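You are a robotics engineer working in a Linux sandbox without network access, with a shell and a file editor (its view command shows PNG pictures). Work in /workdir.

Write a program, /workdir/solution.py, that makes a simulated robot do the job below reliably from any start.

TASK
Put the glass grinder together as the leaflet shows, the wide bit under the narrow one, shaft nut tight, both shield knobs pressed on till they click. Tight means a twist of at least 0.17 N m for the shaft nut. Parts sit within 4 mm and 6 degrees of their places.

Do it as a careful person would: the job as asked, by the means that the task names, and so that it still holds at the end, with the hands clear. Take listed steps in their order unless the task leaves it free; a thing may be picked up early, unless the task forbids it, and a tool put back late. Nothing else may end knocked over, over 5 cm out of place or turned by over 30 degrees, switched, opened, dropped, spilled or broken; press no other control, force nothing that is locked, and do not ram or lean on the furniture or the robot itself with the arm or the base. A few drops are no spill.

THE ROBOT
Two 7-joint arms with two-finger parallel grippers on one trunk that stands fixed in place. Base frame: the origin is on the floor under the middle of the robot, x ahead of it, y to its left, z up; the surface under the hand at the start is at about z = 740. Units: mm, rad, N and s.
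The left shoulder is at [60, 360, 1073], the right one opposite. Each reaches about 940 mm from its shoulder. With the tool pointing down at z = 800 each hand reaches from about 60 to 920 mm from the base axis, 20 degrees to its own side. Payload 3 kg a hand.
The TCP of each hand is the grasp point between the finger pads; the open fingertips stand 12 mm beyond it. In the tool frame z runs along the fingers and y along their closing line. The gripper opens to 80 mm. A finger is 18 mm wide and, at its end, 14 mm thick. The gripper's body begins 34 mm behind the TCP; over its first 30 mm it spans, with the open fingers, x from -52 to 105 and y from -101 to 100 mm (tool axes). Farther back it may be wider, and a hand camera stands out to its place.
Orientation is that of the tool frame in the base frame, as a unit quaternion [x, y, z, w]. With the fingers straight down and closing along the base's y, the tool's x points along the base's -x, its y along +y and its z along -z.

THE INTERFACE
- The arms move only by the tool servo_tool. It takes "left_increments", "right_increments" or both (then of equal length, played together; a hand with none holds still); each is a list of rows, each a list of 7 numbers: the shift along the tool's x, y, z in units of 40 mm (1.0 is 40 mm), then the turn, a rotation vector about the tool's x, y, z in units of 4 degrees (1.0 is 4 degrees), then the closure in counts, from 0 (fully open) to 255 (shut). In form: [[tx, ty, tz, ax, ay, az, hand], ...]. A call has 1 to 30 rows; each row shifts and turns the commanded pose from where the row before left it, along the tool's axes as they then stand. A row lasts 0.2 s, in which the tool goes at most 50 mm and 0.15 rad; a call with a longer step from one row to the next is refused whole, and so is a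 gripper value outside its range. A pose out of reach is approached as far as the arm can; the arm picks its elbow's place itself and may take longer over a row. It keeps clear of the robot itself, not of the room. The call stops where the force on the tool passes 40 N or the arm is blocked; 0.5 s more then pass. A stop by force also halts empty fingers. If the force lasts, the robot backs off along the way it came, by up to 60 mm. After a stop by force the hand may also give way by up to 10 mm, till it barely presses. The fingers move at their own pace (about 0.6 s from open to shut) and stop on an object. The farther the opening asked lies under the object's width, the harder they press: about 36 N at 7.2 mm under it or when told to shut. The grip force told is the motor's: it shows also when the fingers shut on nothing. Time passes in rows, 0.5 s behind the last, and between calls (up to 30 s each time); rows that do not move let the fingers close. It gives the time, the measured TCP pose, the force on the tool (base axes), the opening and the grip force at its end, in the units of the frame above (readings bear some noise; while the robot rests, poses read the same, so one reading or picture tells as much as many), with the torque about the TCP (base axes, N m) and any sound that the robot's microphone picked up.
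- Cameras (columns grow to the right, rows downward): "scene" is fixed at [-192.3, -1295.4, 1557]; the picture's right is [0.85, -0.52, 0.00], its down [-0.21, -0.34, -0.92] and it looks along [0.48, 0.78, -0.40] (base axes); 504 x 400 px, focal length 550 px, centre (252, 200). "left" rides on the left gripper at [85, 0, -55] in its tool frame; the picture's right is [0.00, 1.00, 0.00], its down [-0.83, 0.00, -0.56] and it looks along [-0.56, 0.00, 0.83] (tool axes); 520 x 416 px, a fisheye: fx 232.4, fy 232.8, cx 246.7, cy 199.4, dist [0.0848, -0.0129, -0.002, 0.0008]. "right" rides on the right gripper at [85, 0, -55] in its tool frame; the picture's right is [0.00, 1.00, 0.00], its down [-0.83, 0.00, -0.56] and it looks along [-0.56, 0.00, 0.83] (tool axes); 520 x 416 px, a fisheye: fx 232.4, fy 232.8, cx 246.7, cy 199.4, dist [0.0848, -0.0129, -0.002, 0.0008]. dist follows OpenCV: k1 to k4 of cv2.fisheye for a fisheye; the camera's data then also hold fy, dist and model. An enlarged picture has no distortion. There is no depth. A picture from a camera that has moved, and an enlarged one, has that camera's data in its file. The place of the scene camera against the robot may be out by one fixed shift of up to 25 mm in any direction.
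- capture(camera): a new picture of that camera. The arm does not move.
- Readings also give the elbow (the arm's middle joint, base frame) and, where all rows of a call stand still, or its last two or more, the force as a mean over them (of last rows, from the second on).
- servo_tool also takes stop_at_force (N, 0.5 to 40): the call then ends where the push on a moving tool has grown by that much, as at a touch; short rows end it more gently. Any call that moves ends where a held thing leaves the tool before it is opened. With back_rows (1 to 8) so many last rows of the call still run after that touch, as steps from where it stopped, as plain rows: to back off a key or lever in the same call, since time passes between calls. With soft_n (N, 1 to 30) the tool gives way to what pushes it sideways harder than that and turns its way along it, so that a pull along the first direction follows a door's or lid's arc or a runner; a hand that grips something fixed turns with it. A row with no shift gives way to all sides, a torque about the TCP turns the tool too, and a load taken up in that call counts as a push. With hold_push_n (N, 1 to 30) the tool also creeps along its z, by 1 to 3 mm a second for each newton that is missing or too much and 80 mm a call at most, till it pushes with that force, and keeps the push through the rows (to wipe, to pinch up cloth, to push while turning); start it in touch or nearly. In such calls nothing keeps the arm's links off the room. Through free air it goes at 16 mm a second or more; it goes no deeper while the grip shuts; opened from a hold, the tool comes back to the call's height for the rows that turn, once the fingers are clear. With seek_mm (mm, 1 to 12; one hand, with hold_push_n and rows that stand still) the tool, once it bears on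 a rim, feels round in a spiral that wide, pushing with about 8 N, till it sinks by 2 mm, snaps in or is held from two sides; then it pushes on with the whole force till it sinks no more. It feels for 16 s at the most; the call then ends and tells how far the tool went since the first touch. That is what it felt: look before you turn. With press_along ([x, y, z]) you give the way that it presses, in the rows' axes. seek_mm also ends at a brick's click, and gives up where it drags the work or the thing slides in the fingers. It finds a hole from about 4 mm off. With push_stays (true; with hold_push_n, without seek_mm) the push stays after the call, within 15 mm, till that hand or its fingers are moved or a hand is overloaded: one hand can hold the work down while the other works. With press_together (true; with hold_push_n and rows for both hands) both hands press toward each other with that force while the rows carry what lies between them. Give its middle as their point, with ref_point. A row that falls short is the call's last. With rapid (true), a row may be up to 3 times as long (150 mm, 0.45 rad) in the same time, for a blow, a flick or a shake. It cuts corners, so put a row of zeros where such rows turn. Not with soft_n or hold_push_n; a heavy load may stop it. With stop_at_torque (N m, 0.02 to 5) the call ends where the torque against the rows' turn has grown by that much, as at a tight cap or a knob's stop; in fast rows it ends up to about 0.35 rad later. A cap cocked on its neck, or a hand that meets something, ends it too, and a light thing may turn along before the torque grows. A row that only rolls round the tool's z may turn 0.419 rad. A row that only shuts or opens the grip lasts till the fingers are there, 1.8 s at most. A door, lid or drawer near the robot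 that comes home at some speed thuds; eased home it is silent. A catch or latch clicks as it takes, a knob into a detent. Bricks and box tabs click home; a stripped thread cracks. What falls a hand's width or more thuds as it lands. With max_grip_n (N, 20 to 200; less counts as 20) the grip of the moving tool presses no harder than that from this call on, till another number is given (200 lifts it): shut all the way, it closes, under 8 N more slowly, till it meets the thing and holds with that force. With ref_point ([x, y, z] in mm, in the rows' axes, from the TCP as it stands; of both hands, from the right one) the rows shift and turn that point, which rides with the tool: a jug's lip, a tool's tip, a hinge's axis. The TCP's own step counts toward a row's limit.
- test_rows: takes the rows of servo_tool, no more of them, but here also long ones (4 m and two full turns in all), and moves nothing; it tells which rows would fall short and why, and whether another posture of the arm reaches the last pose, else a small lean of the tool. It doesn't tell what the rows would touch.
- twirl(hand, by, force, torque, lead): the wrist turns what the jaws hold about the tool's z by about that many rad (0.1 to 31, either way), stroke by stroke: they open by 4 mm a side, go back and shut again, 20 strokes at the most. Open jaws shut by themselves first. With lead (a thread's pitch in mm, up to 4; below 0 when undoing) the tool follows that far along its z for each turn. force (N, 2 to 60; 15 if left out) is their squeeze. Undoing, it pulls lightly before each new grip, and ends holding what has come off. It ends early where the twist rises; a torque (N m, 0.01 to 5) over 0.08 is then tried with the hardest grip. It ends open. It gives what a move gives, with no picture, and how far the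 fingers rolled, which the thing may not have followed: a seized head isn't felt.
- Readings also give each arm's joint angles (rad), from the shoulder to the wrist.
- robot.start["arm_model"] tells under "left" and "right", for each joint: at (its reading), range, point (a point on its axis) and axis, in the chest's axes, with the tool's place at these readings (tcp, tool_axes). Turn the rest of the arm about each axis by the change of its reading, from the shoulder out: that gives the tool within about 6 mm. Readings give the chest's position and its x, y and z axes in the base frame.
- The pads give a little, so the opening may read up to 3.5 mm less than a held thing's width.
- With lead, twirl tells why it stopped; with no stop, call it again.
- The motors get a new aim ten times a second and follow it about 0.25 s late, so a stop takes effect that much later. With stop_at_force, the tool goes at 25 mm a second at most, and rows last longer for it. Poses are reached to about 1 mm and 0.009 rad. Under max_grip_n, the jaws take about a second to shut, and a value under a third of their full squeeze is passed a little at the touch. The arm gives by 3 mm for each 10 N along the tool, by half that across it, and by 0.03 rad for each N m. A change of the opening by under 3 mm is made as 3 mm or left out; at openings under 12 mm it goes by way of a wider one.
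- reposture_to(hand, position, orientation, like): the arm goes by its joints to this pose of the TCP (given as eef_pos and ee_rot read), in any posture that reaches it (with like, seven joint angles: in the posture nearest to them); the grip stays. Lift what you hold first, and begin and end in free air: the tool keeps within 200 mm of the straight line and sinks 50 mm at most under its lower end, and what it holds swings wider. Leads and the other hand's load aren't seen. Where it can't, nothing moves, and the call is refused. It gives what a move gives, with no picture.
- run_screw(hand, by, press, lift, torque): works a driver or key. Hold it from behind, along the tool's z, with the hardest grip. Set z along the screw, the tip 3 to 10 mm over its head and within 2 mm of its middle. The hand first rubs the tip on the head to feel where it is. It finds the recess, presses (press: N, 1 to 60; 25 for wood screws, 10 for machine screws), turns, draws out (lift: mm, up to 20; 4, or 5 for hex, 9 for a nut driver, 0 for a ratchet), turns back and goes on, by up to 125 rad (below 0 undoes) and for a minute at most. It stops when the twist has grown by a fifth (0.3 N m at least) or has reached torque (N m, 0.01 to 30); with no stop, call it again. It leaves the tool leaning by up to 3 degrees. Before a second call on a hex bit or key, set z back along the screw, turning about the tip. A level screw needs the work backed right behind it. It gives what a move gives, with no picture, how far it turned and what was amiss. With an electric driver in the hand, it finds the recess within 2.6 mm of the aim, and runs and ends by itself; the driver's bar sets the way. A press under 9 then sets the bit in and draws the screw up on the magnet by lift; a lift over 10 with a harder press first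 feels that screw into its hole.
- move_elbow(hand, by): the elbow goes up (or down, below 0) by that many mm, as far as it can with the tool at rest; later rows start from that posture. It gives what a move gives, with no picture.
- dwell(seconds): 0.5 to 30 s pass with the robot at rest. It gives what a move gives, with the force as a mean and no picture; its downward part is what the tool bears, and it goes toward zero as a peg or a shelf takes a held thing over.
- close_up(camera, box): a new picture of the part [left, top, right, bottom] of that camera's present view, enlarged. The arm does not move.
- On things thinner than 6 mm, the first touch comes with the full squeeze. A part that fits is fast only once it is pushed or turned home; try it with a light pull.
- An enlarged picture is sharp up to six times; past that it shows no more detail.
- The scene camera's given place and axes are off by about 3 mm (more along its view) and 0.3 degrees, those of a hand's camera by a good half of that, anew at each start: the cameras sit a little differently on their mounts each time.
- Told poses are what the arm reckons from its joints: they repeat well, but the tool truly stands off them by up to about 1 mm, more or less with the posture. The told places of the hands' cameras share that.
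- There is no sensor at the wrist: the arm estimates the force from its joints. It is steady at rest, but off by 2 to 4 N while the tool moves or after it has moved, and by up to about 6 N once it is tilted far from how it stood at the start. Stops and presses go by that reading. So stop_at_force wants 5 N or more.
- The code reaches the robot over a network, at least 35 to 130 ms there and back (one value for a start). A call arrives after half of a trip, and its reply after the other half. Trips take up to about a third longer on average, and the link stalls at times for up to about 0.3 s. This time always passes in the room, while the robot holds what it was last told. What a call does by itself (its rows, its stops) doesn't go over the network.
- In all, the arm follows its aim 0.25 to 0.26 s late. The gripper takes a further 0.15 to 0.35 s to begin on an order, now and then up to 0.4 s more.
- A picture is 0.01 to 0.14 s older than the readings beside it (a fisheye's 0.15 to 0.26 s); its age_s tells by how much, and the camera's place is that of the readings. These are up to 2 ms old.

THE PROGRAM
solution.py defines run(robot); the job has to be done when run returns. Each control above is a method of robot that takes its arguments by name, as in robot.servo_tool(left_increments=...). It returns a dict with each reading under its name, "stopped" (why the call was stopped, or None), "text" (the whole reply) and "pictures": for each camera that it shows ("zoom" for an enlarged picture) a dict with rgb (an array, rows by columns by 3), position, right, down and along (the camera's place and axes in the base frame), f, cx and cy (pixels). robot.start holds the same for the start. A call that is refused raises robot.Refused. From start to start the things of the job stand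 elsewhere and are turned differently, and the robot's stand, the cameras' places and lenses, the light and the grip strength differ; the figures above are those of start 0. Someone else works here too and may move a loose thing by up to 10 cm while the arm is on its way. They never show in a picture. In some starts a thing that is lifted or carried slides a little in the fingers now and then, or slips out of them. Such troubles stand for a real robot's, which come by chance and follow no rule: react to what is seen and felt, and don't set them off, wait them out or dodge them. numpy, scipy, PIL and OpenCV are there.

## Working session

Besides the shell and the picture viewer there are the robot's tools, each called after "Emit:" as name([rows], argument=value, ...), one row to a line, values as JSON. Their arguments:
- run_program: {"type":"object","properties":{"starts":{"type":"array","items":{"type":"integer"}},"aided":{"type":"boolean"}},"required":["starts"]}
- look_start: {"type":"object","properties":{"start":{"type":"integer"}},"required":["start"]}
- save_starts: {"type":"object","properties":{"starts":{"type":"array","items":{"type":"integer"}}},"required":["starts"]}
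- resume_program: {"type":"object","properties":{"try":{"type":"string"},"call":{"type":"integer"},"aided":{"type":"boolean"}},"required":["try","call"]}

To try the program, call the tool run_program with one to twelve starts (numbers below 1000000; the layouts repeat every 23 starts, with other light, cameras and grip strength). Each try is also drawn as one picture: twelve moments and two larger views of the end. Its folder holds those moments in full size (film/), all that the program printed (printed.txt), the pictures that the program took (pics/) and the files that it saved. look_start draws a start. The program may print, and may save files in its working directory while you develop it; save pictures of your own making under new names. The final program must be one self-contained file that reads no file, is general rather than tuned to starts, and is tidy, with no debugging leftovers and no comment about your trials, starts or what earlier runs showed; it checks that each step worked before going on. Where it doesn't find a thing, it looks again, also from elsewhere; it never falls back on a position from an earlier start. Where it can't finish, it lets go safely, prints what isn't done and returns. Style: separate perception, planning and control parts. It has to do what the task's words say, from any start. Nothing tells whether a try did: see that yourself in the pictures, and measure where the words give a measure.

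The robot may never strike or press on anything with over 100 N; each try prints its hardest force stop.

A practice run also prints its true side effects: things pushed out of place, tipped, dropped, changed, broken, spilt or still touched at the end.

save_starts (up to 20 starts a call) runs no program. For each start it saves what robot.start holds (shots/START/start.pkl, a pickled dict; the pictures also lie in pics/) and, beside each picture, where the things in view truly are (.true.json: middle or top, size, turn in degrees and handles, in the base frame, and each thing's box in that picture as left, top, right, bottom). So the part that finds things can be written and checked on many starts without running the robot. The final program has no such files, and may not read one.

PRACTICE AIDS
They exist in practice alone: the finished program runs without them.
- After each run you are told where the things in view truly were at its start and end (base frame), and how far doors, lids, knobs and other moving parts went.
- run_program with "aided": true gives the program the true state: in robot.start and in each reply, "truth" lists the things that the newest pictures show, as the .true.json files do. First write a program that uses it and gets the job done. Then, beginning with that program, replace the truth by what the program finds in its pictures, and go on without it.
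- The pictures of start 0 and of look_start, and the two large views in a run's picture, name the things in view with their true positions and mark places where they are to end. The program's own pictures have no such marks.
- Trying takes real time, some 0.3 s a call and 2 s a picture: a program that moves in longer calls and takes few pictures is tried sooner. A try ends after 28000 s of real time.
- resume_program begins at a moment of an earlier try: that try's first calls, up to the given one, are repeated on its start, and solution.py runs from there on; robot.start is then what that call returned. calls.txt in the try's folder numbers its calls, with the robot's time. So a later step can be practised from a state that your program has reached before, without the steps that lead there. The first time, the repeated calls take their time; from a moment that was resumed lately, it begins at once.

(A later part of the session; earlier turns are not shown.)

```bash
cd /workdir; cat src/job.py
```

```text
from handle import *

# ======================================================================
# CONTROL: the job, step by step
# ======================================================================

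TRIES = 14
LIGHT_PUSH = 15.0
TWIST = 0.25
PITCH = 1.25
ROUGHLY, CLOSELY = belief((1, 1, 0.5), (0.05, 0.05, 0.06)), belief((0.5, 0.5, 0.4), (0.04, 0.04, 0.04))


class Job(Handler):
    """Puts the grinder together. placed holds the parts that are in or on their seats, secured the steps felt to hold."""

    def __init__(self, robot):
        super().__init__(robot)
        self.steps, self.placed, self.secured, self.shunned = leaflet_steps(), {}, set(), []
        self.slid, self.reserved, self.vetted, self.sought, self.doubted = [], [], set(), set(), set()
        self.is_housing_sure = True

    @property
    def housing(self):
        return self.scene.of_kind(HOUSING)[0]

    @property
    def assembly(self):
        return [self.housing, *self.placed.values()]

    def seat_of(self, step):
        """Where a step's part belongs, going by the housing and by the parts that take it."""
        home = self.housing.pose
        mates = [(mate, place) for mate, place in step.mates if mate in self.placed]
        if not mates:
            return home @ step.seat
        planned = np.array([(*place, step.seat[2, 3] + step.entry) for _, place in mates])
        actual = np.array([carry(inverse(home) @ self.placed[mate].pose @ inverse(mate.seat), point)
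                           for (mate, _), point in zip(mates, planned)])
        swing = heading(actual[-1] - actual[0]) - heading(planned[-1] - planned[0])
        return home @ shift(*actual.mean(0)[:2]) @ turn(Z, swing) @ shift(*-planned.mean(0)[:2]) @ step.seat

    def above(self, step, height):
        return moved(self.seat_of(step), Z * height)

    def offset(self, step, pose):
        """How far a pose of a step's part is beside its seat, and above it."""
        way = carry(pose, step.kind.shape.centre) - carry(self.seat_of(step), step.kind.shape.centre)
        return length(way[:2]), way[2]

    def misfit(self, message):
        """A mishap that casts doubt on where the housing stands."""
        self.is_housing_sure = False
        return Mishap(message)

    def refit_mates(self, step, views):
        """Measures how the parts that take a step's part stand within the play of their own seats."""
        for mate in {mate for mate, _ in step.mates if mate in self.placed}:
            thing, lean = self.placed[mate], 1.0 if mate.kind is POST else 0.05
            trust = belief((0.4, 0.4, 0.1), (lean, lean, 0.3), pivot=-thing.kind.shape.centre)
            pose, score = refit(thing.kind, thing.pose, views, self.scene.bodies(thing), trust)
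            thing.pose = pose if score > DOUBTFUL else thing.pose

    def route_for(self, step, thing, bodies=None):
        """The route of a thing to a step's seat, or to a free spot if there is no step."""
        bodies = bodies or self.obstacles(thing)
        spot = find_free_spot(self.arms, Space(bodies + self.reserved))
        return plan_route(self.arms, thing, step, step and self.above(step, step.short), Space(bodies), spot, self.shunned)

    def slidable(self):
        """The groups of things that can be slid aside, each with its handle and the directions in which it can go."""
        all_round = [(levelled(self.housing.pose, 0) @ turn(Z, yaw))[:3, 0] for yaw in range(0, 360, 18)]
        groups = [(self.assembly, self.housing, all_round)]
        rack = self.scene.of_kind(RACK) + self.loose(WIDE_GUARD) + self.loose(NARROW_GUARD)
        if len(rack) == 1 + len(LOADS[RACK]):
            groups.append((rack, rack[2], [side * unit(rack[0].pose[:3, 1] * (1, 1, 0)) for side in SIDES]))
        return groups

    def loose(self, kind):
        return [thing for thing in self.scene.of_kind(kind) if thing not in self.placed.values()]

    def held(self):
        return next((arm.load for arm in self.arms if arm.load), None)

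    def advance(self, thing, route):
        """Does the next leg of a route."""
        if route.drag:
            self.drag(thing, route.pick, route.drag)
        elif route.pick.arm.load is None:
            self.shunned.append(route.pick.tool)
            self.fetch(thing, route.pick)
        elif route.rest:
            self.vetted.add(self.set_down(route.pick.arm, route.rest))
        else:
            self.hand_over(route.give, route.take)

    def set_aside(self, thing):
        """Moves a small thing, held or not, to a free place."""
        while thing in self.scene.things:
            route = self.route_for(None, thing)
            if route is None:
                raise Mishap(f"no hand can move the {thing.kind.name}")
            self.advance(thing, route)

    def make_room(self, thing):
        """Slides a large neighbour away from a thing that no hand can get at."""
        plan = plan_room(self.arms, thing, self.slidable(), self.scene)
        if plan is None:
            self.vetted.add(thing)
            raise Mishap(f"no hand can get at the {thing.kind.name}")
        group, handle, way, in_the_way = plan
        self.reserved += displaced(group, 0) + displaced(group, way)
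        for other in in_the_way:
            self.set_aside(other)
        self.slid.append((group[0].kind, group[0].centre))
        self.slide(group, handle, way)

    def bring_out(self, thing):
        """Gets a hemmed-in thing within the hands' reach."""
        if not self.held() and self.route_for(None, thing) is None:
            self.make_room(thing)
        if thing.kind.can_be_set_down:
            self.set_aside(thing)
        for arm in self.arms:
            if arm.load:
                self.put_down(arm)

    def slide_back(self):
        """Undoes the last slide that made room."""
        kind, home = self.slid[-1]
        for group, handle, _ in self.slidable():
            if group[0].kind is kind and length(home - group[0].centre) > 8:
                self.slide(group, handle, (home - group[0].centre) * (1, 1, 0))
        self.slid.pop()
        self.reserved = self.reserved if self.slid else []

    def first_stranded(self):
        """The first small part that no hand could bring to its seat when its turn comes, or None."""
        seats = {}
        for step in self.steps:
            for thing in [thing for thing in self.loose(step.kind) if thing not in seats and step not in self.placed][:1]:
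                if thing.kind.can_be_set_down and thing not in self.vetted:
                    bodies = [(other.kind.shape, seats.get(other, other.pose)) for other in self.scene.things if other is not thing]
                    if self.route_for(step, thing, self.scene.fixtures + bodies) is None:
                        return thing
                    self.vetted.add(thing)
                seats[thing] = self.seat_of(step)
        return None

    def clear_the_way(self):
        """Finds what is missing, and brings out what the growing assembly would shut in."""
        for kind in LOOSE_KINDS:
            if len(self.scene.of_kind(kind)) < LOOSE_KINDS.count(kind) and kind not in self.sought:
                self.sought.add(kind)
                self.look_for(kind)
                self.sought.remove(kind)
        while thing := self.held() or self.first_stranded():
            self.bring_out(thing)
        while self.slid:
            self.slide_back()
        return True

    def take_up(self, step):
        """Gets a step's part into a hand that can seat it; returns the stance in which it can."""
        for _ in range(12):
            things = [self.held()] if self.held() else self.loose(step.kind) or [self.look_for(step.kind)]
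            routes = [(route, thing) for thing in things if thing.kind is step.kind and (route := self.route_for(step, thing))]
            route, thing = min(routes, key=lambda pair: pair[0].cost, default=(None, things[0]))
            if route is None:
                self.bring_out(thing)
            elif route.place and route.pick.arm.load:
                return route.place
            else:
                self.advance(thing, route)
        raise Mishap(f"the {step.name} does not come to lie as needed")

    def line_up(self, stance, step):
        """Brings a hand's load right over its seat, going by sight."""
        arm, shape, space = stance.arm, step.kind.shape, Space(self.obstacles())

        def load_and_seat():
            return np.vstack([carry(pose, shape.corners) for pose in (self.above(step, step.entry - 10), arm.load.pose)])

        def measure(views=None):
            if self.check_hold(arm, views):
                raise Mishap(f"the {step.name} has slid in the fingers")

        arm.hold = inverse(stance.tool) @ self.above(step, step.short)
        height = next(height for height in itertools.count(step.entry + 30, 10)
                      if space.room(shape, self.above(step, height), 10) >= 10)
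        self.go(arm, withdrawn(arm, arm.bearing(self.seat_of(step)), Z * height))
        wide = arm.views(carry(self.housing.pose, HOUSING.shape.corners))
        score = refit_group(self.scene, self.assembly, wide, levelled(self.housing.pose, TABLE), ROUGHLY)
        if score < UNLIKELY and step not in self.doubted:
            self.doubted.add(step)
            raise self.misfit("the housing is not where it was")
        measure()
        if step.kind.is_slim and (views := self.side_views(arm, load_and_seat())):
            measure(align(self.scene, self.assembly, views))
        arm.slide(withdrawn(arm, arm.bearing(self.seat_of(step)), Z * height))
        if arm.feel(arm.bearing(self.above(step, step.entry + 5)), TOUCH, 5.0):
            raise self.misfit(f"the {step.name} met something on its way down")
        close = arm.views(load_and_seat())
        measure(close)
        refit_group(self.scene, self.assembly, wide + close, self.housing.pose, CLOSELY)
        self.refit_mates(step, wide + close)
        arm.aim(arm.bearing(self.above(step, step.entry + 2.5)))

    def insert(self, arm, step, short):
        """Lets the load down till it is short mm above its seat; where it catches, feels for the way and pushes."""
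        if step.push > LIGHT_PUSH:
            arm.set_opening(0)
        clicks, near = self.link.clicks, 5 if step.clicks else 3
        left = self.lower(arm, self.above(step, short))
        for _ in range(5):
            if left < near:
                break
            arm.press(step.push, [arm.pose] * 2, seek_mm=3)
            before, left = left, self.offset(step, arm.load.pose)[1] - short
            if before - left < 1.5:
                break
        if left < near and (self.link.clicks == clicks if step.clicks else left > 1.2):
            arm.press(step.push, [arm.pose] * 10)
        if step.clicks and self.link.clicks > clicks:
            self.secured.add(step)

    def screw_down(self, arm, step):
        """Starts the load on its thread and turns it till it is tight."""
        thing = arm.load
        if self.offset(step, thing.pose)[1] > step.entry and self.lower(arm, self.above(step, step.entry - 4)) > 5:
            arm.press(step.push, [arm.pose] * 2, seek_mm=3)
        arm.load = None
        self.placed[step] = thing
        for _ in range(5):
            stopped = arm.act("twirl", hand=arm.name, by=31, force=15, torque=TWIST, lead=PITCH)["stopped"]
            if "rose to the torque" in str(stopped):
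                self.secured.add(step)
                break
        thing.pose = self.seat_of(step)

    def drive(self, arm, step, short):
        """Puts the load, which is lined up, into its seat and lets it go."""
        thing = arm.load
        if step.screwed:
            self.screw_down(arm, step)
        else:
            self.insert(arm, step, short)
            if self.offset(step, thing.pose)[1] > step.entry - 2.5:
                raise self.misfit(f"the {step.name} does not go into its seat")
        self.placed[step] = thing
        self.let_go(arm)
        self.inspect(step, arm.views(carry(thing.pose, thing.kind.shape.corners)))

    def drive_on(self, step):
        """Takes a new hold of a part that stands proud of its seat, and drives it on."""
        thing = self.placed[step]
        stance = plan_regrip(self.arms, step, self.seat_of(step), Space(self.obstacles(thing)))
        if stance is None:
            raise Mishap(f"no hand can get at the {step.name}")
        height = self.offset(step, thing.pose)[1]
        thing.pose = self.above(step, height)
        stance.tool = moved(stance.tool, Z * height)
        hold = inverse(stance.tool) @ thing.pose
        self.take_hold(thing, stance)
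        stance.arm.hold = hold
        del self.placed[step]
        self.drive(stance.arm, step, 0.0)

    def is_at_seat(self, step, thing, views, least):
        """Do pictures show a step's part at its seat? If so they set its pose, and whether it counts as placed."""
        align(self.scene, [part for part in self.assembly if part is not thing], views)
        pose, score = find_seated(step, self.seat_of(step), views, self.scene.bodies(thing))
        if score < least:
            return False
        beside, height = self.offset(step, pose)
        self.placed[step], thing.pose = thing, pose
        if beside > 3.2:
            del self.placed[step]
        elif height < 2.5:
            thing.pose = moved(pose, -Z * height) if step.kind.wobble > 1 else self.seat_of(step)
        return True

    def seat_views(self, step, count, views, *left_out):
        """Pictures of a seat and of the way into it, from so many other sides than some earlier ones."""
        centre = carry(self.above(step, step.entry / 3), step.kind.shape.centre)
        eyes = [view.eye for view in views] + edge_on(self.seat_of(step), centre) * step.kind.is_slim
        return self.look_at(centre, 12 + step.entry / 2 + step.kind.shape.radius, count, *left_out, earlier=eyes)

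    def inspect(self, step, views):
        """Measures how a placed part sits in its seat; it is lost if it is not there at all."""
        thing = self.placed[step]
        for count in (1, 2):
            with contextlib.suppress(Mishap):
                views = views[-2:] + self.seat_views(step, count, views, thing)
            if self.is_at_seat(step, thing, views, LIKELY if count == 1 else DOUBTFUL):
                return
        self.forget(thing, may_stand=True)
        raise Mishap(f"the {step.name} is not in its seat")

    def look_in_seat(self, step):
        """Looks whether a part that went missing over its seat has come to rest in it."""
        thing = Thing(step.kind, self.seat_of(step))
        is_near = length((self.lost[step.kind] - thing.centre)[:2]) < 15
        if is_near and self.is_at_seat(step, thing, self.seat_views(step, 2, []), LIKELY):
            self.recall(thing)

    def is_done(self, step):
        return (step in self.placed and self.offset(step, self.placed[step].pose)[1] < 1
                and (step in self.secured or not (step.screwed or step.clicks)))

    def forget(self, thing, may_stand=False):
        super().forget(thing, may_stand)
        self.placed = {step: part for step, part in self.placed.items() if part in self.scene.things}
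        self.secured &= set(self.placed)

    def recover(self):
        """Draws the hands up from whatever they have met."""
        for arm in self.arms:
            if arm.pose[2, 3] < 1020:
                with contextlib.suppress(Mishap):
                    arm.servo(straight(arm.pose, withdrawn(arm, arm.pose, Z * 40), 5.0), stop_at_force=30)

    def attempt(self, step):
        """Works on a step; tells whether it is done."""
        if not self.is_housing_sure:
            self.is_housing_sure = True
            self.measure_housing(self.assembly)
        if step.kind in self.lost and step not in self.placed:
            self.look_in_seat(step)
        for kind in list(self.lost):
            self.look_for(kind)
        if self.is_done(step):
            while self.slid:
                self.slide_back()
            return True
        if step in self.placed:
            self.drive_on(step)
        else:
            stance = self.take_up(step)
            self.line_up(stance, step)
            self.drive(stance.arm, step, step.short)
        return False

    def persist(self, name, work):
        """Does some work till it tells that it is done, over again after mishaps; tells whether it got done."""
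        self.shunned = []
        for _ in range(TRIES):
            try:
                if work():
                    return True
            except Mishap as mishap:
                print(f"{name}: {mishap}")
                self.recover()
        return False

    def do(self, step):
        return self.persist(step.name, lambda: self.attempt(step)) or self.is_done(step)

    def put_down(self, arm):
        """Leaves a hand's load on a free part of the table."""
        thing, spot = arm.load, find_free_spot(self.arms, Space(self.obstacles()))
        tool = moved(arm.pose, spot - thing.centre)
        corners = np.vstack([carry(tool @ arm.hold, thing.kind.shape.corners), carry(tool, hand_shape(80).corners)])
        tool = moved(tool, Z * (TABLE - corners[:, 2].min()))
        self.go(arm, moved(tool, Z * 40))
        arm.feel(moved(tool, -Z * 3), TOUCH, 3.0)
        self.let_go(arm)
        self.forget(thing, may_stand=True)

    def leave(self):
        """Empties the hands and draws them clear."""
        for arm in self.arms:
            if arm.load:
                self.put_down(arm)
        for arm in self.arms:
            self.park(arm)
        return True

    def assemble(self):
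        """Does the steps in their order as far as it can; returns those that are not done."""
        if self.persist("survey", self.survey):
            self.persist("clearing the way", self.clear_the_way)
            for step in self.steps:
                if not self.do(step) and step not in self.placed:
                    break
        self.persist("leaving", self.leave)
        return [step for step in self.steps if not self.is_done(step)]


def run(robot):
    undone = Job(robot).assemble()
    print("Not done: " + ", ".join(step.name for step in undone) if undone else "The grinder is put together.")
```

```bash
cd /workdir; cat src/plan.py
```

```text
from space import *

# ======================================================================
# PLANNING: grasps, and routes from where a part lies to its seat
# ======================================================================

PAD = np.array([(x, 0, z) for x in np.arange(-8.5, 9) for z in np.arange(-5.5, 12)])
PAD_WEIGHTS = np.clip((9 - np.maximum(abs(PAD[:, 0]), abs(PAD[:, 2] - 3))) / 2.5, 0, 1)
LEAST_ROOM = 1.2
HOVER = 4.0


@dataclass(eq=False)
class Grasp:
    """A pose of the hand in a part's frame."""
    kind: Kind
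    pose: np.ndarray
    pinch: Pinch
    cost: float = 0.0

    @property
    def width(self):
        return self.pinch.width

    @property
    def opening(self):
        return max(round(self.width + self.pinch.bulge) + 9, 13)

    def fits(self):
        """Does the hand, shut and open, touch the part with its pads alone?"""
        return all(clearance(hand_shape(opening), self.pose, self.kind.shape, SAME, 2.0) >= LEAST_ROOM
                   for opening in (round(self.width) + 4, self.opening))


@dataclass
class Stance:
    """An arm that holds a part somewhere, and how wide its fingers part there."""
    arm: object
    grasp: Grasp
    tool: np.ndarray
    cost: float
    opening: int

    @property
    def part(self):
        return self.tool @ inverse(self.grasp.pose)


@dataclass
class Route:
    """A pick, and what follows it: the part is placed, set down to rest, given to the other hand or dragged."""
    cost: float
    pick: Stance
    place: Stance = None
    rest: Stance = None
    give: Stance = None
    take: Stance = None
    drag: Stance = None


def way_out(tool):
    """The way along which open fingers come to a standing part and leave it: as steep as their pads allow."""
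    closing = tool[:3, 1]
    return unit(Z - closing * closing[2]) if abs(closing[2]) < 0.7 else -tool[:3, 2]


def pinch_grasps(kind, pinch):
    """The grasps on one pair of faces, priced by how much of the pads bears and how far off centre."""
    half, is_round = np.maximum(pinch.half, 0.5), pinch.half[0] == 0
    reaches, most_ticks = half + (5.5 if is_round else 4, 6), 6 if kind.can_be_set_down else 8
    ticks = [np.linspace(-reach, reach, 2 * min(math.ceil(reach / 1.5), most_ticks) + 1) for reach in reaches]
    places = np.array([(u, 0, v) for u, v in itertools.product(*ticks)])
    centre = carry(inverse(pinch.pose), kind.shape.centre)
    rows = []
    for angle in range(0, 360, 15):
        tool = turn(Y, angle) @ shift(0, 0, -3)
        touch = (places[:, None] + carry(tool, PAD))[..., ::2]
        weights = np.clip(half + 0.5 - abs(touch), 0, 1).prod(2) * PAD_WEIGHTS
        bearing = weights.sum(1)
        middles = (touch * weights[..., None]).sum(1) / (bearing[:, None] + 1e-9)
        rows += [(moved(tool, place), *row) for place, *row in zip(places, bearing, middles - centre[::2])]
    most = max(bearing for _, bearing, _ in rows)
    for tool, bearing, lever in rows:
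        if bearing > 0.3 * most:
            aside = abs(tool[0, 3] + 3 * tool[0, 2]) / 8 if is_round else 0
            cost = pinch.cost + 3 * (1 - bearing / most) ** 2 + (lever[0] / 55) ** 2 + abs(lever[1]) / 150 + aside
            yield Grasp(kind, pinch.pose @ tool, pinch, cost)
            yield Grasp(kind, pinch.pose @ tool @ ROUND_ABOUT, pinch, cost)


@functools.lru_cache(None)
def grasps_of(kind):
    """All grasps of a part that differ by more than its symmetries, the cheapest first."""
    found = {}
    for pinch in kind.pinches:
        for grasp in pinch_grasps(kind, pinch):
            twins = np.round((kind.symmetries @ grasp.pose)[:, :3].reshape(-1, 12) * 10 + 0.013).astype(int)
            found.setdefault(tuple(twins[np.lexsort(twins.T)[0]]), grasp)
    return sorted(found.values(), key=lambda grasp: grasp.cost)


class Station:
    """The ways in which an arm can hold a part that stands in one of some poses, worked out as needed.

    poses_for(pinch) gives those poses, and by how many degrees each is askew to how the part truly lies.
    """

    def __init__(self, arm, space, poses_for, grasps, among=True, least=LEAST_ROOM, shunned=(), part=None):
        self.arm, self.space, self.grasps, self.least, self.part = arm, space, grasps, least, part
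        self.poses_for, self.costs, self.known = functools.lru_cache(None)(poses_for), {}, {}
        self.bounds, among = np.full(len(grasps), np.inf), np.broadcast_to(among, len(grasps))
        for pinch in {grasp.pinch for grasp in grasps}:
            numbers = np.flatnonzero(among & [grasp.pinch is pinch for grasp in grasps])
            poses, skews = self.poses_for(pinch)
            for batch in np.array_split(numbers, len(numbers) * len(poses) // 30000 + 1) if len(numbers) else ():
                tools = poses[None] @ np.array([grasps[k].pose for k in batch])[:, None]
                costs = self._price(tools, hand_shape(grasps[batch[0]].opening), shunned) + (skews / 14) ** 2
                self.bounds[batch] = costs.min(1)
                self.costs.update((k, row.astype(np.float32)) for k, row in zip(batch, costs) if row.min() < np.inf)

    def _price(self, tools, hand, shunned):
        lowest = (tools[..., 2, :3] @ hand.corners.T).min(-1) + tools[..., 2, 3]
        costs = np.where(lowest > TABLE + self.least, reach_cost(self.arm, tools), np.inf)
        near = np.isfinite(costs)
        if near.sum() > 200:
            costs[near] += np.where(self.space.is_under(hand, tools[near]), 0, np.inf)
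        for tool in shunned:
            alike = (tools[..., :3, :3] * tool[:3, :3]).sum((2, 3)) > 2.85
            costs += 2.0 * (alike & (np.linalg.norm(tools[..., :3, 3] - tool[:3, 3], axis=2) < 15))
        return costs

    def best(self, k):
        """The cheapest stance for the k-th grasp, or None."""
        if k not in self.known:
            self.known[k] = self._work_out(k) if self.grasps[k].fits else None
        return self.known[k]

    def _work_out(self, k):
        grasp, (poses, skews), best = self.grasps[k], self.poses_for(self.grasps[k].pinch), None
        near = np.argsort(self.costs[k])[:min(16, np.isfinite(self.costs[k]).sum())]
        openings = np.minimum(grasp.opening + np.round(0.45 * skews).astype(int), 80)
        stances = [Stance(self.arm, grasp, poses[s] @ grasp.pose, self.costs[k][s], openings[s]) for s in near]
        if len(stances) < 5:
            stances = [each for each in stances if self.space.room(hand_shape(each.opening), each.tool, 2.0) >= self.least]
        if not stances:
            return None
        postures, spare = self.arm.kinematics.solve([stance.tool for stance in stances])
        costs = [stance.cost for stance in stances] + joint_cost(spare) + 0.1 * abs(postures[:, 6] - self.arm.joints[6])
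        for s in np.argsort(costs):
            if costs[s] < (best.cost - 0.1 if best else np.inf) and self.space.link_room(self.arm, postures[s]) > 5:
                stances[s].cost = float(costs[s] + self._squeeze(stances[s]))
                best = stances[s] if stances[s].cost < (best.cost if best else np.inf) else best
        return best

    def _squeeze(self, stance):
        """A price for how narrowly the hand gets to a stance and shuts there; infinite if it does not."""
        grasp, tool, hand, least = stance.grasp, stance.tool, hand_shape(stance.opening), self.least
        room = self.space.room(hand, tool, 7.0, least)
        if room < least or self.part and clearance(hand, tool, *self.part, 3.0) < 2.0:
            return np.inf
        above = 14.0
        for rise in (50, 30, 12):
            above = above if above < least else self.space.room(hand, withdrawn(self.arm, tool, way_out(tool) * rise), above, least)
        if above < least or self.space.room(hand_shape(round(grasp.width) - 3 * grasp.kind.is_soft), tool, 1.0) < least - 1.2:
            return np.inf
        return (1 - room / 7) ** 2 + 2 * (1 - above / 14) ** 2


def exactly(poses):
    """For a station: the same poses whatever the pinch, and none of them askew."""
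    return lambda pinch: (poses, np.zeros(len(poses)))


def roughly(thing):
    """For a station: the poses into which the closing fingers can swing or tip a thing."""
    def poses_for(pinch):
        pairs = list(itertools.product((0, -8, 8, -16, 16, -26, 26), repeat=2))
        pairs = [pair for pair in pairs if length(pair) < (28 if thing.kind.can_be_set_down else 17)]
        true = thing.pose @ thing.kind.symmetries
        poses = true[:, None] @ np.array([pinch.about(turn(X, a) @ turn(Z, b)) for a, b in pairs])
        tips = abs((poses - true[:, None])[..., 2, :3] @ pinch.pose[:3, 1])
        return poses[tips < 0.3], np.tile([length(pair) for pair in pairs], (len(true), 1))[tips < 0.3]
    return poses_for


def dropping(kind, lie, spot):
    """For a station: the poses at a spot out of which a thing, let go, settles between the fingers in a given way."""
    def poses_for(pinch):
        poses, skews = [], []
        for twin in kind.symmetries[::len(kind.symmetries) // len(kind.twins) // 2 if kind.is_round else 1]:
            level = carry(lie @ twin, kind.shape.corners) @ np.array([np.cross(Z, (lie @ twin @ pinch.pose)[:3, 1]), Z]).T
            steady = math.degrees(math.atan2(*np.ptp(level, axis=0))) / 2
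            for tilt, yaw in itertools.product((0, -steady / 2, steady / 2, -steady, steady), range(0, 360, 20)):
                poses.append(kind.resting(turn(Z, yaw) @ lie @ twin @ pinch.about(turn(Y, tilt)), *spot))
                skews.append(16 * abs(tilt) / (steady + 1e-9))
        return np.array(poses), np.array(skews)
    return poses_for


class Held:
    """Stands in for a station where the part is in a hand already."""

    def __init__(self, arm):
        self.arm, self.bounds = arm, np.zeros(1)
        self.grasps = [Grasp(arm.load.kind, inverse(arm.hold), arm.grasp.pinch)]
        self.grasps[0].fits = True

    def best(self, k):
        return Stance(self.arm, self.grasps[k], self.arm.pose, 0.0, self.grasps[k].opening)


def best_carry(start, end, limit=np.inf):
    """The cheapest grasp that serves at two stations: its cost and both stances, or None."""
    own = np.array([grasp.cost for grasp in start.grasps])
    bounds, best, found = own + start.bounds + end.bounds, None, 0
    for k in np.argsort(bounds):
        if bounds[k] >= limit or found == 25:
            break
        place = end.best(k)
        pick = place and own[k] + place.cost + start.bounds[k] < limit and start.best(k)
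        if pick:
            found += 1
            if own[k] + pick.cost + place.cost < limit:
                limit = own[k] + pick.cost + place.cost
                best = (limit, pick, place)
    return best


def best_pick(station, limit=np.inf):
    """The cheapest stance at a station, or None."""
    found = best_carry(station, station, 2 * limit)
    return found and found[1]


def spread_out(station):
    """A station's cheapest stances, one for each turn and neighbourhood of the grasp."""
    chosen, costs = {}, [grasp.cost for grasp in station.grasps] + station.bounds
    for k in np.argsort(costs)[:np.isfinite(costs).sum()]:
        pose = station.grasps[k].pose
        key = (*np.round(pose[:3, :3].ravel(), 2), *np.round((pose[:3, 3] + 3 * pose[:3, 2]) / 11))
        if len(chosen) < 250 and key not in chosen and station.best(k):
            chosen[key] = station.best(k)
    return list(chosen.values())


def find_meeting(giver, taker, giving, taking, space):
    """Where two hands can both hold a part, given their grasps: the cost and the part's pose, or None."""
    wrists = [carry(grasp.pose, (0, 0, -200)) for grasp in (giving, taking)]
    middle = (giving.pose[:3, 3] + taking.pose[:3, 3]) / 2
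    across = unit(wrists[0] - wrists[1]) * giver.side
    ahead = unit(np.cross(across, np.cross(middle - sum(wrists) / 2, across)))
    own = inverse(frame(np.stack([np.cross(across, ahead), across, ahead], 1), middle))
    parts = np.array([shift(x, 0, z) @ turn(Z, yaw) @ turn(Y, 180 - pitch) @ own for (x, z), yaw, pitch
                      in itertools.product(((500, 980), (600, 1060)), (0, -25, 25), (-15, 10, 35, 60))])
    costs, postures = np.zeros(len(parts)), []
    for arm, grasp in ((giver, giving), (taker, taking)):
        joints, spare = arm.kinematics.solve(parts @ grasp.pose)
        costs += joint_cost(spare - 0.1) + 0.2 * reach_cost(arm, parts @ grasp.pose)
        postures.append(joints)
    for k in np.argsort(costs)[:np.isfinite(costs).sum()]:
        hands = [(hand_shape(grasp.opening), parts[k] @ grasp.pose) for grasp in (giving, taking)]
        other = Space(arm_bodies(giver, hands[0][1], postures[0][k], giving.opening))
        if (all(space.room(*body, 30) >= 30 for body in (*hands, (giving.kind.shape, parts[k])))
                and other.link_room(taker, postures[1][k]) > 25):
            return costs[k], parts[k]
    return None


def hands_are_apart(giving, taking):
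    """Can one hand come to a part, and the other leave it, along their fingers?"""
    return all(clearance(hand_shape(giving.opening), giving.pose @ shift(0, 0, -a),
                         hand_shape(taking.opening), taking.pose @ shift(0, 0, -b), 9.0) > 8.0
               for a, b in ((0, 0), (0, 25), (25, 0), (0, 60), (60, 0)))


def best_handover(start, end, space):
    """The cheapest route on which one hand picks a part and the other takes it from there, or None."""
    picks = spread_out(start)
    places = picks and spread_out(end)
    if not places:
        return None
    twins = start.grasps[0].kind.symmetries
    giving = np.array([stance.grasp.pose for stance in picks])[:, None, None]
    taking = (twins[None] @ np.array([stance.grasp.pose for stance in places])[:, None])[None]
    own = [np.array([stance.grasp.cost + stance.cost for stance in stances]) for stances in (picks, places)]
    apart = [np.linalg.norm((giving @ (0, 0, depth, 1) - taking @ (0, 0, depth, 1)), axis=-1) for depth in (3, -50, -200)]
    costs = own[0][:, None, None] + own[1][:, None] + 2 * np.maximum(0, 1 - apart[2] / 330)
    costs = np.where((apart[0] > 27) & (apart[1] > 75) & (apart[2] > 250), costs, np.inf)
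    for flat_index in np.argsort(costs, axis=None)[:min(6000, np.isfinite(costs).sum())]:
        i, j, s = np.unravel_index(flat_index, costs.shape)
        first, second = picks[i].grasp, replace(places[j].grasp, pose=taking[0, j, s])
        meeting = hands_are_apart(first, second) and find_meeting(start.arm, end.arm, first, second, space)
        if meeting:
            give, take = (Stance(arm, grasp, meeting[1] @ grasp.pose, 0.0, grasp.opening)
                          for arm, grasp in ((start.arm, first), (end.arm, second)))
            return Route(costs[i, j, s] + meeting[0] + 2.0, picks[i], give=give, take=take)
    return None


def find_free_spot(arms, space):
    """A bare place on the table that both hands reach."""
    spots = np.array([(x, y, TABLE + 8) for x in range(380, 720, 15) for y in range(-220, 221, 15)], float)
    space = space.above_table()
    room = np.min([space.distance(spots + Z * rise, 160.0) - rise / 3 for rise in (0, 60, 120)], axis=0)
    far = np.max([np.linalg.norm(spots[:, :2] - arm.kinematics.shoulder[:2], axis=1) for arm in arms], axis=0)
    return spots[np.argmax(np.minimum(room, 110) - np.maximum(far - 700, 0) - far / 20)] - Z * 8


def seat_station(arm, space, step, seat, grasps, among=True, least=LEAST_ROOM):
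    if step.screwed:
        among = among & np.array([abs(grasp.pose[2, 2]) > 0.995 and length(grasp.pose[:2, 3]) < 2 for grasp in grasps])
    return Station(arm, space, exactly(seat @ step.kind.symmetries), grasps, among, least)


def plan_regrip(arms, step, seat, space):
    """The stance in which a hand can hold a part all the way down to its seat, or None."""
    for least, arm in itertools.product((LEAST_ROOM, 0.0), arms):
        stance = best_pick(seat_station(arm, space, step, seat, grasps_of(step.kind), least=least))
        if stance:
            return stance
    return None


@functools.lru_cache(None)
def touches_of(kind):
    """Poses in which the parted fingertips hover over a flat thing, priced by how far off its middle."""
    low, high = kind.shape.boxes[0]
    pinch, touches = Pinch(SAME, 16, (0, 0)), []
    places = itertools.product(*np.linspace(low + 12, high - 12, 5).T[:2], [high[2] + HOVER])
    for place, yaw, lean in itertools.product(places, range(0, 360, 15), (0, -20, -35, -46)):
        tool = tool_pose(place, yaw, lean) @ shift(9, 0, -12)
        tips = carry(tool, [(-9, 24 * side, 12) for side in SIDES])[:, :2]
        if (tips > low[:2]).all() and (tips < high[:2]).all():
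            touches.append(Grasp(kind, tool, pinch, length(place[:2] - kind.shape.centre[:2]) / 60))
    return touches


def best_drag(arms, thing, space):
    """The cheapest route on which a hand's fingertips draw a flat thing nearer, or None."""
    arm = min(arms, key=lambda arm: length(arm.kinematics.shoulder - thing.centre))
    home, shape = unit((arm.kinematics.shoulder - thing.centre) * (1, 1, 0)), thing.kind.shape
    space = space.above_table()
    least, ends = min(8.0, space.room(shape, thing.pose, 8.0) - 1), []
    for swing in range(-50, 51, 10):
        poses = (moved(thing.pose, carry(turn(Z, swing), home) * far) for far in range(10, 151, 10))
        ends += list(itertools.takewhile(lambda pose: space.room(shape, pose, 8.0) >= least, poses))[2:]
    if not ends:
        return None
    end = min(ends, key=lambda pose: length(pose[:3, 3] - arm.kinematics.shoulder))
    found = best_carry(*(Station(arm, space, exactly(pose[None]), touches_of(thing.kind)) for pose in (thing.pose, end)))
    return found and Route(found[0] + 20, found[1], drag=found[2])


def best_rest(start, thing, space, spot, limit):
    """The cheapest route that sets a thing down at a spot, more upright than it was or else nearer; or None."""
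    kind, best = thing.kind, None
    tilt = min(angle_between((thing.pose @ twin)[:3, 2], Z) for twin in kind.twins)
    most = tilt + (-20 if length((thing.centre - spot)[:2]) < 60 else 20)
    for lie in kind.lies:
        its_tilt = min(angle_between((lie @ twin)[:3, 2], Z) for twin in kind.twins)
        detour = 2.0 + its_tilt / 15
        if (its_tilt < most or start.arm.load) and detour + start.bounds.min() < limit:
            end = Station(start.arm, space, dropping(kind, lie, spot), start.grasps, start.bounds < np.inf)
            found = best_carry(start, end, limit - detour)
            if found:
                limit = found[0] + detour
                best = Route(limit, found[1], rest=found[2])
    return best


def best_route(arms, starts, thing, step, seat, space, spot):
    """The cheapest route from some stations to a thing's seat or toward it, or None; without a step, to the spot."""
    kind, best = thing.kind, Route(np.inf, None)
    is_held = starts[0].arm.load is thing
    for start in starts if step else ():
        end = seat_station(start.arm, space, step, seat, start.grasps, start.bounds < np.inf, -0.5 if is_held else LEAST_ROOM)
        found = best_carry(start, end, best.cost)
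        best = Route(found[0], found[1], place=found[2]) if found else best
    for start in starts if best.cost >= (np.inf if is_held else 6.0) else ():
        if kind.can_be_set_down:
            best = best_rest(start, thing, space, spot, best.cost) or best
        elif step and (is_held or not kind.bears):
            route = best_handover(start, seat_station(arms[start.arm is arms[0]], space, step, seat, grasps_of(kind)), space)
            best = route if route and route.cost < best.cost else best
    return best if best.pick else None


def standing(arms, thing, space, shunned=()):
    """Each arm's station for a thing just as it stands."""
    return [Station(arm, space, exactly(thing.pose @ thing.kind.symmetries), grasps_of(thing.kind), shunned=shunned)
            for arm in arms]


def askew(arm, thing, space, among=True, shunned=()):
    """The station for a thing that the fingers may swing or tip a little as they shut."""
    return Station(arm, space, roughly(thing), grasps_of(thing.kind), among, shunned=shunned, part=thing.body)


def plan_route(arms, thing, step, seat, space, spot, shunned):
    """How to bring a thing, held or not, to its seat or nearer to it; None if no hand can do that."""
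    held = [Held(arm) for arm in arms if arm.load is thing]
    route = best_route(arms, held or standing(arms, thing, space, shunned), thing, step, seat, space, spot)
    if held or route and route.pick.cost < 4:
        return route
    if thing.kind.bears:
        return route or best_drag(arms, thing, space)
    starts = [askew(arm, thing, space, shunned=shunned) for arm in arms]
    return best_route(arms, starts, thing, step, seat, space, spot) or route


def displaced(things, way):
    return [(thing.kind.shape, moved(thing.pose, way)) for thing in things]


def plan_slide(arms, group, handle, way, bodies):
    """The stance in which a hand can take a group of things by one of them and slide it some way, or None."""
    rest = [thing for thing in group if thing is not handle]
    starts, ends = (standing(arms, Thing(handle.kind, moved(handle.pose, offset)), Space(bodies + displaced(rest, offset)))
                    for offset in (0 * way, way))
    found = [found for pair in zip(starts, ends) if (found := best_carry(*pair))]
    for _, stance, _ in sorted(found, key=lambda found: found[0]):
        hand, space = hand_shape(stance.opening), Space(bodies)
        if all(space.room(hand, tool, 3.0) >= 3 for tool in straight(stance.tool, moved(stance.tool, way), 15.0)):
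            return stance
    return None


def plan_room(arms, thing, groups, scene):
    """The least slide of a neighbouring group after which a hand can pick a thing, or None.

    The groups come with their handles and the directions in which they can go. It returns the group, its handle,
    the way, and the small things that have to be taken out of that way first.
    """
    small, options = [other for other in scene.things if other.kind.can_be_set_down and other is not thing], []
    for group, handle, directions in groups:
        firm = Space(scene.fixtures + scene.bodies(*small, *group)).above_table()
        least = min(firm.room(*member.body, 6.0) for member in group) - 1
        for direction in directions if clearance(*thing.body, *group[0].body, 150.0) < 150 else ():
            in_the_way = set()
            for far in range(15, 226, 15):
                there = Space(displaced(group, direction * far))
                if min(firm.room(*body, 6.0) for body in there.bodies) < least:
                    break
                in_the_way |= {other for other in small if other not in group and there.room(*other.body, 3.0) < 3}
                options += [(far + 80 * len(in_the_way), group, handle, direction * far, list(in_the_way))] * (far >= 30)
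    likely = [askew(arm, thing, Space(scene.fixtures)).bounds + [grasp.cost for grasp in grasps_of(thing.kind)] < 5 for arm in arms]
    for _, group, handle, way, in_the_way in sorted(options, key=lambda option: option[0]):
        bodies = scene.fixtures + scene.bodies(thing, *group, *in_the_way)
        space = Space(bodies + displaced(group, way - 12 * unit(way)))
        can_pick = any(best_pick(askew(arm, thing, space, among), 6.5) for arm, among in zip(arms, likely))
        if can_pick and plan_slide(arms, group, handle, way, bodies):
            return group, handle, way, in_the_way
    return None
```

```bash
cd /workdir; cat src/parts.py
```

```text
from geom import *

# ======================================================================
# THE KIT: each part's frame lies under its middle, upright as assembled
# ======================================================================

TABLE = 740.0
DECK = 70.0


def housing_shape():
    """Origin under the shaft; the long slot is at the back, toward +y."""
    shape = Shape(2.5).box((-120, 120), (-90, 100), (5, DECK), 4.6).box((-110, 110), (-80, 90), (0, 5), weight=0)
    shape.turned([(0, DECK), (6.4, DECK), (6.4, 85), (4, 85), (4, 149.2), (3.2, 150), (0, 150)])
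    for a in SIDES:
        shape.turned([(0, DECK), (10.5, DECK), (10.5, 92), (7.7, 92), (6.4, 90.9), (6.4, DECK)], (107 * a, 0))
        shape.box((-83.8, 83.8), (90 + 1.8 * a, 90 + 5.45 * a), (DECK, 84.2), 1.5)
        for b in SIDES:
            shape.box((105 * a + 1.8 * b, 105 * a + 5.45 * b), (18.2, 81.8), (DECK, 84.2), 1.5)
            shape.box((91 * a, 96 * a), (55 * b, 75 * b), (DECK, 77), 1.8)
            shape.box((68 * a, 88 * a), (76 * b, 81 * b), (DECK, 77), 1.8)
    return shape


def tray_shape():
    """What stands inside it is white on white, so those edges count for little."""
    shape = Shape(2.0).box((-90, 90), (-75, 75), (0, 3.7), 0.3, weight=0.3)
    shape.turned([(0, 4), (11, 4), (11, 14), (7.2, 14), (7.2, 4)], weight=0.6, foot=0.2)
    for a in SIDES:
        shape.box((87 * a, 90.1 * a), (-75, 75), (4, 24), 0.6, foot=0)
        shape.box((-87, 87), (72 * a, 75.1 * a), (4, 24), 0.6, foot=0)
        for b in SIDES:
            shape.turned([(0, 4), (5.5, 4), (5.5, 24), (3, 24), (3, 29), (2.2, 29.8), (0, 29.8)], (68 * a, 52 * b), 0.25)
            shape.box((-15.4, 15.4), (22.8 * a + 8.8 * b, 22.8 * a + 11.4 * b), (4, 10), 1, 0.2)
            shape.box((12.9 * b, 15.4 * b), (22.8 * a - 8.8, 22.8 * a + 8.8), (4, 10), 1, 0.2)
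    return shape


def grid_shape():
    """The rib runs along its +x edge, the notch is in its -x edge."""
    shape = Shape(2.0).box((-28.5, 40.5), (-75, 75), (0, 5), weight=0).box((40.5, 44.5), (-75, 75), (0, 17), 1)
    for z, normal, weight in ((0, -Z, 0.5), (5, Z, 1.0)):
        shape.line((-28.5, -35, z), (-28.5, 35, z), normal, -X, weight=weight)
        for a in SIDES:
            shape.line((-44.5, 75 * a, z), (40.5, 75 * a, z), normal, a * Y, weight=weight)
            shape.line((-44.5, 35 * a, z), (-28.5, 35 * a, z), normal, -a * Y, weight=weight)
            shape.line((-44.5, 35 * a, 0.8 * z), (-44.5, 75 * a, 0.8 * z), normal, -X, weight=weight)
    for a in SIDES:
        shape.box((-44.5, -28.5), (35 * a, 75 * a), (0, 5), weight=0)
        shape.circle(3.5, 4, at=(23, 52 * a), weight=2).circle(3.25, 4, at=(-5, 52 * a), weight=2)
    return shape


def shield_shape():
    shape = Shape(2.5, is_clear=True).box((-120, 120), (-40, 40), (0, 3.7)).box((-30, 30), (-6, 6), (3.7, 20), 2)
    for a in SIDES:
        shape.circle(4, 3.7, at=(107 * a, 0))
    return shape


def ring_shape(radius, height, edge, bore, lead_in, bands=()):
    shape = Shape(1.2).turned([(bore, 0), (radius - edge, 0), (radius, edge), (radius, height - edge),
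                               (radius - edge, height), (bore, height)], foot=1)
    for z, up in ((0, -1), (height, 1)):
        shape.circle(bore + lead_in, z, (0, up), (-1, 0), weight=0.7).circle(bore, z - up * lead_in, (0, up), (-1, 0))
    for z in bands:
        shape.circle(radius, z, (1, 0.01), (1, -0.01), weight=0.5)
    return shape


def knob_shape():
    shape = Shape(1.2).turned([(0, 0), (10, 0), (10, 12.6), (8, 14.6), (0, 14.6)], foot=1)
    return shape.circle(3.2, 0, (0, -1), (-1, 0), weight=2)


def block_shape(x, y, z, rounding):
    return Shape(1.5).box((-x / 2, x / 2), (-y / 2, y / 2), (0, z), rounding, foot=1)


def fence_shape():
    shape = Shape(1.5).box((-55, 55), (-6, 6), (8, 24), 1, foot=1)
    for a in SIDES:
        shape.turned([(0, 0), (2.75, 0), (2.75, 8), (0, 8)], (40 * a, 0))
    return shape


def post_shape():
    return Shape(1.5).turned([(0, 0), (5, 0), (6, 1), (6, 112), (9, 112), (9, 116), (3, 116), (3, 127.2), (2.2, 128), (0, 128)])


def board_shape():
    """Origin between the two cups for the posts."""
    shape = Shape(3.0).box((-150, 29.7), (-52.3, 177.3), (0, 14), 1.7)
    for a in SIDES:
        shape.turned([(0, 14), (11, 14), (11, 32), (7.4, 32), (7.4, 14)], (0, 27.5 * a))
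        shape.box((-20, 20), (108.8 + 24.8 * a, 108.8 + 32.7 * a), (14, 25), 1)
    return shape


def rack_shape():
    shape = Shape(2.5).box((-50, 50), (-66.8, 66.8), (0, 12), 1.5)
    for slot, a in itertools.product((-45, 0, 45), SIDES):
        shape.box((-42, 42), (slot + 2.1 * a, slot + 8 * a), (12, 28), 0.5)
    return shape


@functools.lru_cache(None)
def hand_shape(opening):
    """The gripper in the tool's frame, with its camera and the wrist behind it."""
    shape = Shape(3.0)
    for a in SIDES:
        for half, inner, outer, zs in ((9, 0, 14, (-6, 12)), (10, 4, 21, (-16, -6)), (10.5, 9, 26.5, (-34, -16))):
            shape.box((-half, half), (a * (opening / 2 + inner), a * (opening / 2 + outer)), zs, weight=0)
    for xs, half, zs in (((-21, 21), 101, (-52, -34)), ((-26, 26), 104, (-75, -52)), ((-33, 33), 104, (-115, -75)),
                         ((-52, -24), 18, (-82, -45)), ((71, 106), 14, (-82, -48)), ((26, 80), 6, (-98, -64)),
                         ((-47, 47), 90, (-160, -112))):
        shape.box(xs, (-half, half), zs, weight=0)
    return shape.turned([(0, -260), (50, -260), (50, -160), (0, -160)], weight=0)


def pads_shapes(opening):
    """The black pads as plain blocks, and those of their edges that the hand's camera sees sharply."""
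    blocks, edges = Shape(1.0), Shape(1.0)
    for a in SIDES:
        blocks.box((-8.8, 8.8), (a * (opening / 2 + 0.7), a * (opening / 2 + 9.5)), (-5.6, 9.25), foot=1)
        for ends in (((8.8, 9.5, -4.5), (8.8, 9.5, 7.3)), ((8.8, 2, 9.25), (8.8, 8.3, 9.25)), ((-8.8, 1.5, -5.6), (-8.8, 6, -5.6))):
            edges.line(*(ends + Y * opening / 2) * (1, a, 1), X, -Z)
    edges.skin = blocks.skin
    return blocks, edges


@dataclass(eq=False)
class Pinch:
    """Two faces by which a part can be held.

    Its frame closes along y; half is its extent along x and z; the part is wider by bulge on the fingers' way there.
    """
    pose: np.ndarray
    width: float
    half: tuple
    cost: float = 0.0
    bulge: float = 0.0

    def about(self, rotation):
        """A turn in its frame, as a turn in the part's."""
        return self.pose @ rotation @ inverse(self.pose)


@dataclass(eq=False)
class Kind:
    """What is known about one sort of thing.

    Twins are turns that leave it the same, lies the ways it can rest; bears tells that things can lie on it, coloured
    how much of its rim shows its colour, squeeze by how many mm the fingers close on it if it is soft, and wobble by
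    how many degrees it may lean about its x where it stands. A slim one shows only its edge to the hand that holds it.
    """
    name: str
    shape: Shape
    colour: str
    twins: list = field(default_factory=lambda: [np.eye(4)])
    lies: list = field(default_factory=lambda: [np.eye(4)])
    pinches: list = field(default_factory=list)
    is_round: bool = False
    is_slim: bool = False
    bears: bool = False
    coloured: float = 0.6
    squeeze: float = math.inf
    wobble: float = 0.4

    @property
    def is_soft(self):
        return math.isfinite(self.squeeze)

    @property
    def can_be_set_down(self):
        return self.shape.radius < 30

    def about_centre(self, rotation):
        return shift(*self.shape.centre) @ rotation @ shift(*-self.shape.centre)

    def symmetries(self):
        spins = [turn(Z, angle) for angle in range(0, 360, 15 if self.is_round else 360)]
        return np.array([self.about_centre(spin @ twin) for twin in self.twins for spin in spins])

    def gap(self, a, b):
        """Distance and angle between two poses, as far as they can be told apart."""
        distance = length(carry(a, self.shape.centre) - carry(b, self.shape.centre))
        if self.is_round:
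            return distance, min(angle_between((a @ twin)[:3, 2], b[:3, 2]) for twin in self.twins)
        return distance, min(gap(a @ twin, b)[1] for twin in self.twins)

    def resting(self, rotation, x, y, z):
        """Its pose with the given turn, its middle over (x, y) and its lowest point at z."""
        middle = carry(rotation, self.shape.centre)
        return moved(rotation, (x - middle[0], y - middle[1], z - carry(rotation, self.shape.corners)[:, 2].min()))


ROUND_ABOUT, OVER, ON_BACK, ON_END = turn(Z, 180), turn(X, 180), turn(X, 90), turn(Y, 90)
BOX_TWINS = [SAME, ROUND_ABOUT, OVER, turn(Y, 180)]
ACROSS = turn(Z, 90)


def round_kind(name, shape, colour, twins, lies, **rest):
    width, _, height = shape.bounds[1] - shape.bounds[0]
    middle = shift(0, 0, height / 2)
    pinches = [Pinch(middle, round(width + 0.2), (0, height / 2 - 0.5)),
               Pinch(middle @ ON_BACK, height, (0.4 * width, 0.4 * width), 1.0)]
    return Kind(name, shape, colour, twins, lies, pinches, True, **rest)


def block_kind(name, colour, x, y, z, rounding, lies=(SAME, ON_BACK, ON_END), **rest):
    middle = shift(0, 0, z / 2)
    pinches = [Pinch(middle, y, (x / 2, z / 2)), Pinch(middle @ ACROSS, x, (y / 2, z / 2)),
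               Pinch(middle @ ON_BACK, z, (x / 2, y / 2))]
    return Kind(name, block_shape(x, y, z, rounding), colour, BOX_TWINS, lies,
                [pinch for pinch in pinches if pinch.width < 70], **rest)


LEAFLET = Kind("leaflet", Shape(6).box((0, 4), (-210, 210), (5, 302), foot=1), "white", lies=[turn(Y, 30)])
HOUSING = Kind("housing", housing_shape(), "teal", bears=True, pinches=[
    Pinch(shift(0, 0, 122) @ turn(Z, yaw), 8, (0, 26)) for yaw in range(0, 180, 30)])
BOARD = Kind("board", board_shape(), "wood", bears=True)
RACK = Kind("rack", rack_shape(), "wood", [SAME, ROUND_ABOUT], bears=True)
TRAY = Kind("water tray", tray_shape(), "white", [SAME, ROUND_ABOUT], bears=True, coloured=0.4, pinches=[
    Pinch(shift(0, 73.5, 14), 3, (60, 10)), Pinch(shift(88.5, 0, 14) @ ACROSS, 3, (45, 10))])
GRID = Kind("work grid", grid_shape(), "grey", bears=True, pinches=[Pinch(shift(42.5, 0, 11) @ ACROSS, 4, (75, 6))])
SHIELD = Kind("eye shield", shield_shape(), "grey", [SAME, ROUND_ABOUT], bears=True, pinches=[
    Pinch(shift(0, 0, 12), 12, (30, 8)), Pinch(shift(0, 0, 12) @ ACROSS, 60, (6, 8), 1.5)])
SEAL = round_kind("shaft seal", ring_shape(12, 8, 0.9, 4.15, 0.1), "red", [SAME, OVER], [SAME, ON_BACK], squeeze=3.0)
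WIDE_BIT = round_kind("wide bit", ring_shape(12.55, 25, 0.5, 4.2, 1, (4, 21)), "brass", [SAME, OVER], [SAME, ON_BACK])
NARROW_BIT = round_kind("narrow bit", ring_shape(8.5, 20, 0.5, 4.2, 1, (7, 13)), "brass", [SAME, OVER], [SAME, ON_BACK])
NUT = round_kind("shaft nut", ring_shape(12.4, 12, 0.2, 4.2, 0.1), "black", [SAME, OVER], [SAME, ON_BACK])
KNOB = round_kind("shield knob", knob_shape(), "black", [SAME], [SAME, ON_BACK, OVER])
POST = Kind("shield post", post_shape(), "grey", lies=[SAME, turn(X, 88.5)], is_round=True, coloured=0.0,
            pinches=[Pinch(shift(0, 0, 60), 12, (0, 50), bulge=6)])
FILLER = block_kind("filler block", "blue", 24, 16, 25, 1)
SPONGE = block_kind("wick sponge", "yellow", 24, 16, 42, 1.5, squeeze=3.5)
WIDE_GUARD, NARROW_GUARD = (block_kind(name, "yellow", width, 3, 85, 0.5, (turn(X, 2.5), ON_BACK), is_slim=True, wobble=5.0)
                            for name, width in (("wide guard", 160), ("narrow guard", 56)))
FENCE = Kind("fence", fence_shape(), "orange", [SAME, ROUND_ABOUT], [SAME, ON_BACK, OVER], is_slim=True, pinches=[
    Pinch(shift(0, 0, 16), 12, (55, 8)), Pinch(shift(0, 0, 16) @ ON_BACK, 16, (36, 6))])

# The holders, and what stands in them when the kit is laid out.
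LOADS = {BOARD: [(POST, (0, 27.5, 14)), (POST, (0, -27.5, 14))],
         RACK: [(WIDE_GUARD, (0, -45, 12)), (NARROW_GUARD, (0, 0, 12)), (NARROW_GUARD, (0, 45, 12))]}


def loaded(holder, colour):
    shape = Shape(holder.shape.spacing).joined(holder.shape, np.zeros(3))
    for kind, offset in LOADS[holder]:
        shape.joined(kind.shape, np.array(offset))
    return Kind(holder.name, shape, colour, coloured=0.3)


@dataclass(eq=False)
class Step:
    """A part's seat in the housing's frame.

    It begins to engage entry mm above the seat. Its mates are the earlier steps whose parts take it, each with the
    place where they meet. The first grasp takes it no farther than short mm above the seat, with up to push N.
    """
    name: str
    kind: Kind
    seat: np.ndarray
    entry: float
    mates: list = field(default_factory=list)
    short: float = 0.0
    push: float = 12.0
    screwed: bool = False
    clicks: bool = False


def leaflet_steps():
    """The leaflet's steps, in its order."""
    tray = Step("water tray", TRAY, shift(0, 0, DECK), 15)
    grids = [Step("work grid", GRID, turn(Z, 90 - 90 * a) @ shift(45, 0, 94), 6, [(tray, (68 * a, 52 * b)) for b in SIDES])
             for a in SIDES]
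    posts = [Step("shield post", POST, shift(107 * a, 0, DECK), 22) for a in SIDES]
    pins = [(post, (107 * a, 0)) for a, post in zip(SIDES, posts)]
    return [
        tray,
        Step("shaft seal", SEAL, shift(0, 0, 85), 65, short=25, push=28),
        Step("filler block", FILLER, shift(0, -23, 74), 6, [(tray, (12 * a, -23)) for a in SIDES]),
        Step("wick sponge", SPONGE, shift(0, 23, 74), 6, [(tray, (12 * a, 23)) for a in SIDES]),
        Step("wide bit", WIDE_BIT, shift(0, 0, 93), 57),
        Step("narrow bit", NARROW_BIT, shift(0, 0, 118), 32),
        Step("shaft nut", NUT, shift(0, 0, 138), 12, screwed=True),
        *grids,
        Step("fence", FENCE, shift(0, -52, 91), 8, [(grid, (40 * a, -52)) for a, grid in zip(SIDES, grids)]),
        Step("wide guard", WIDE_GUARD, shift(0, 90, DECK), 14),
        *[Step("narrow guard", NARROW_GUARD, shift(105 * a, 50, DECK) @ ACROSS, 14) for a in SIDES],
        *posts,
        Step("eye shield", SHIELD, shift(0, 0, 186), 12, pins),
        *[Step("shield knob", KNOB, shift(*place, 190), 8, [(post, place)], push=30, clicks=True) for post, place in pins]]


@dataclass(eq=False)
class Thing:
    """One piece of the kit, and where it is thought to be."""
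    kind: Kind
    pose: np.ndarray

    @property
    def centre(self):
        return carry(self.pose, self.kind.shape.centre)

    @property
    def body(self):
        return self.kind.shape, self.pose
```

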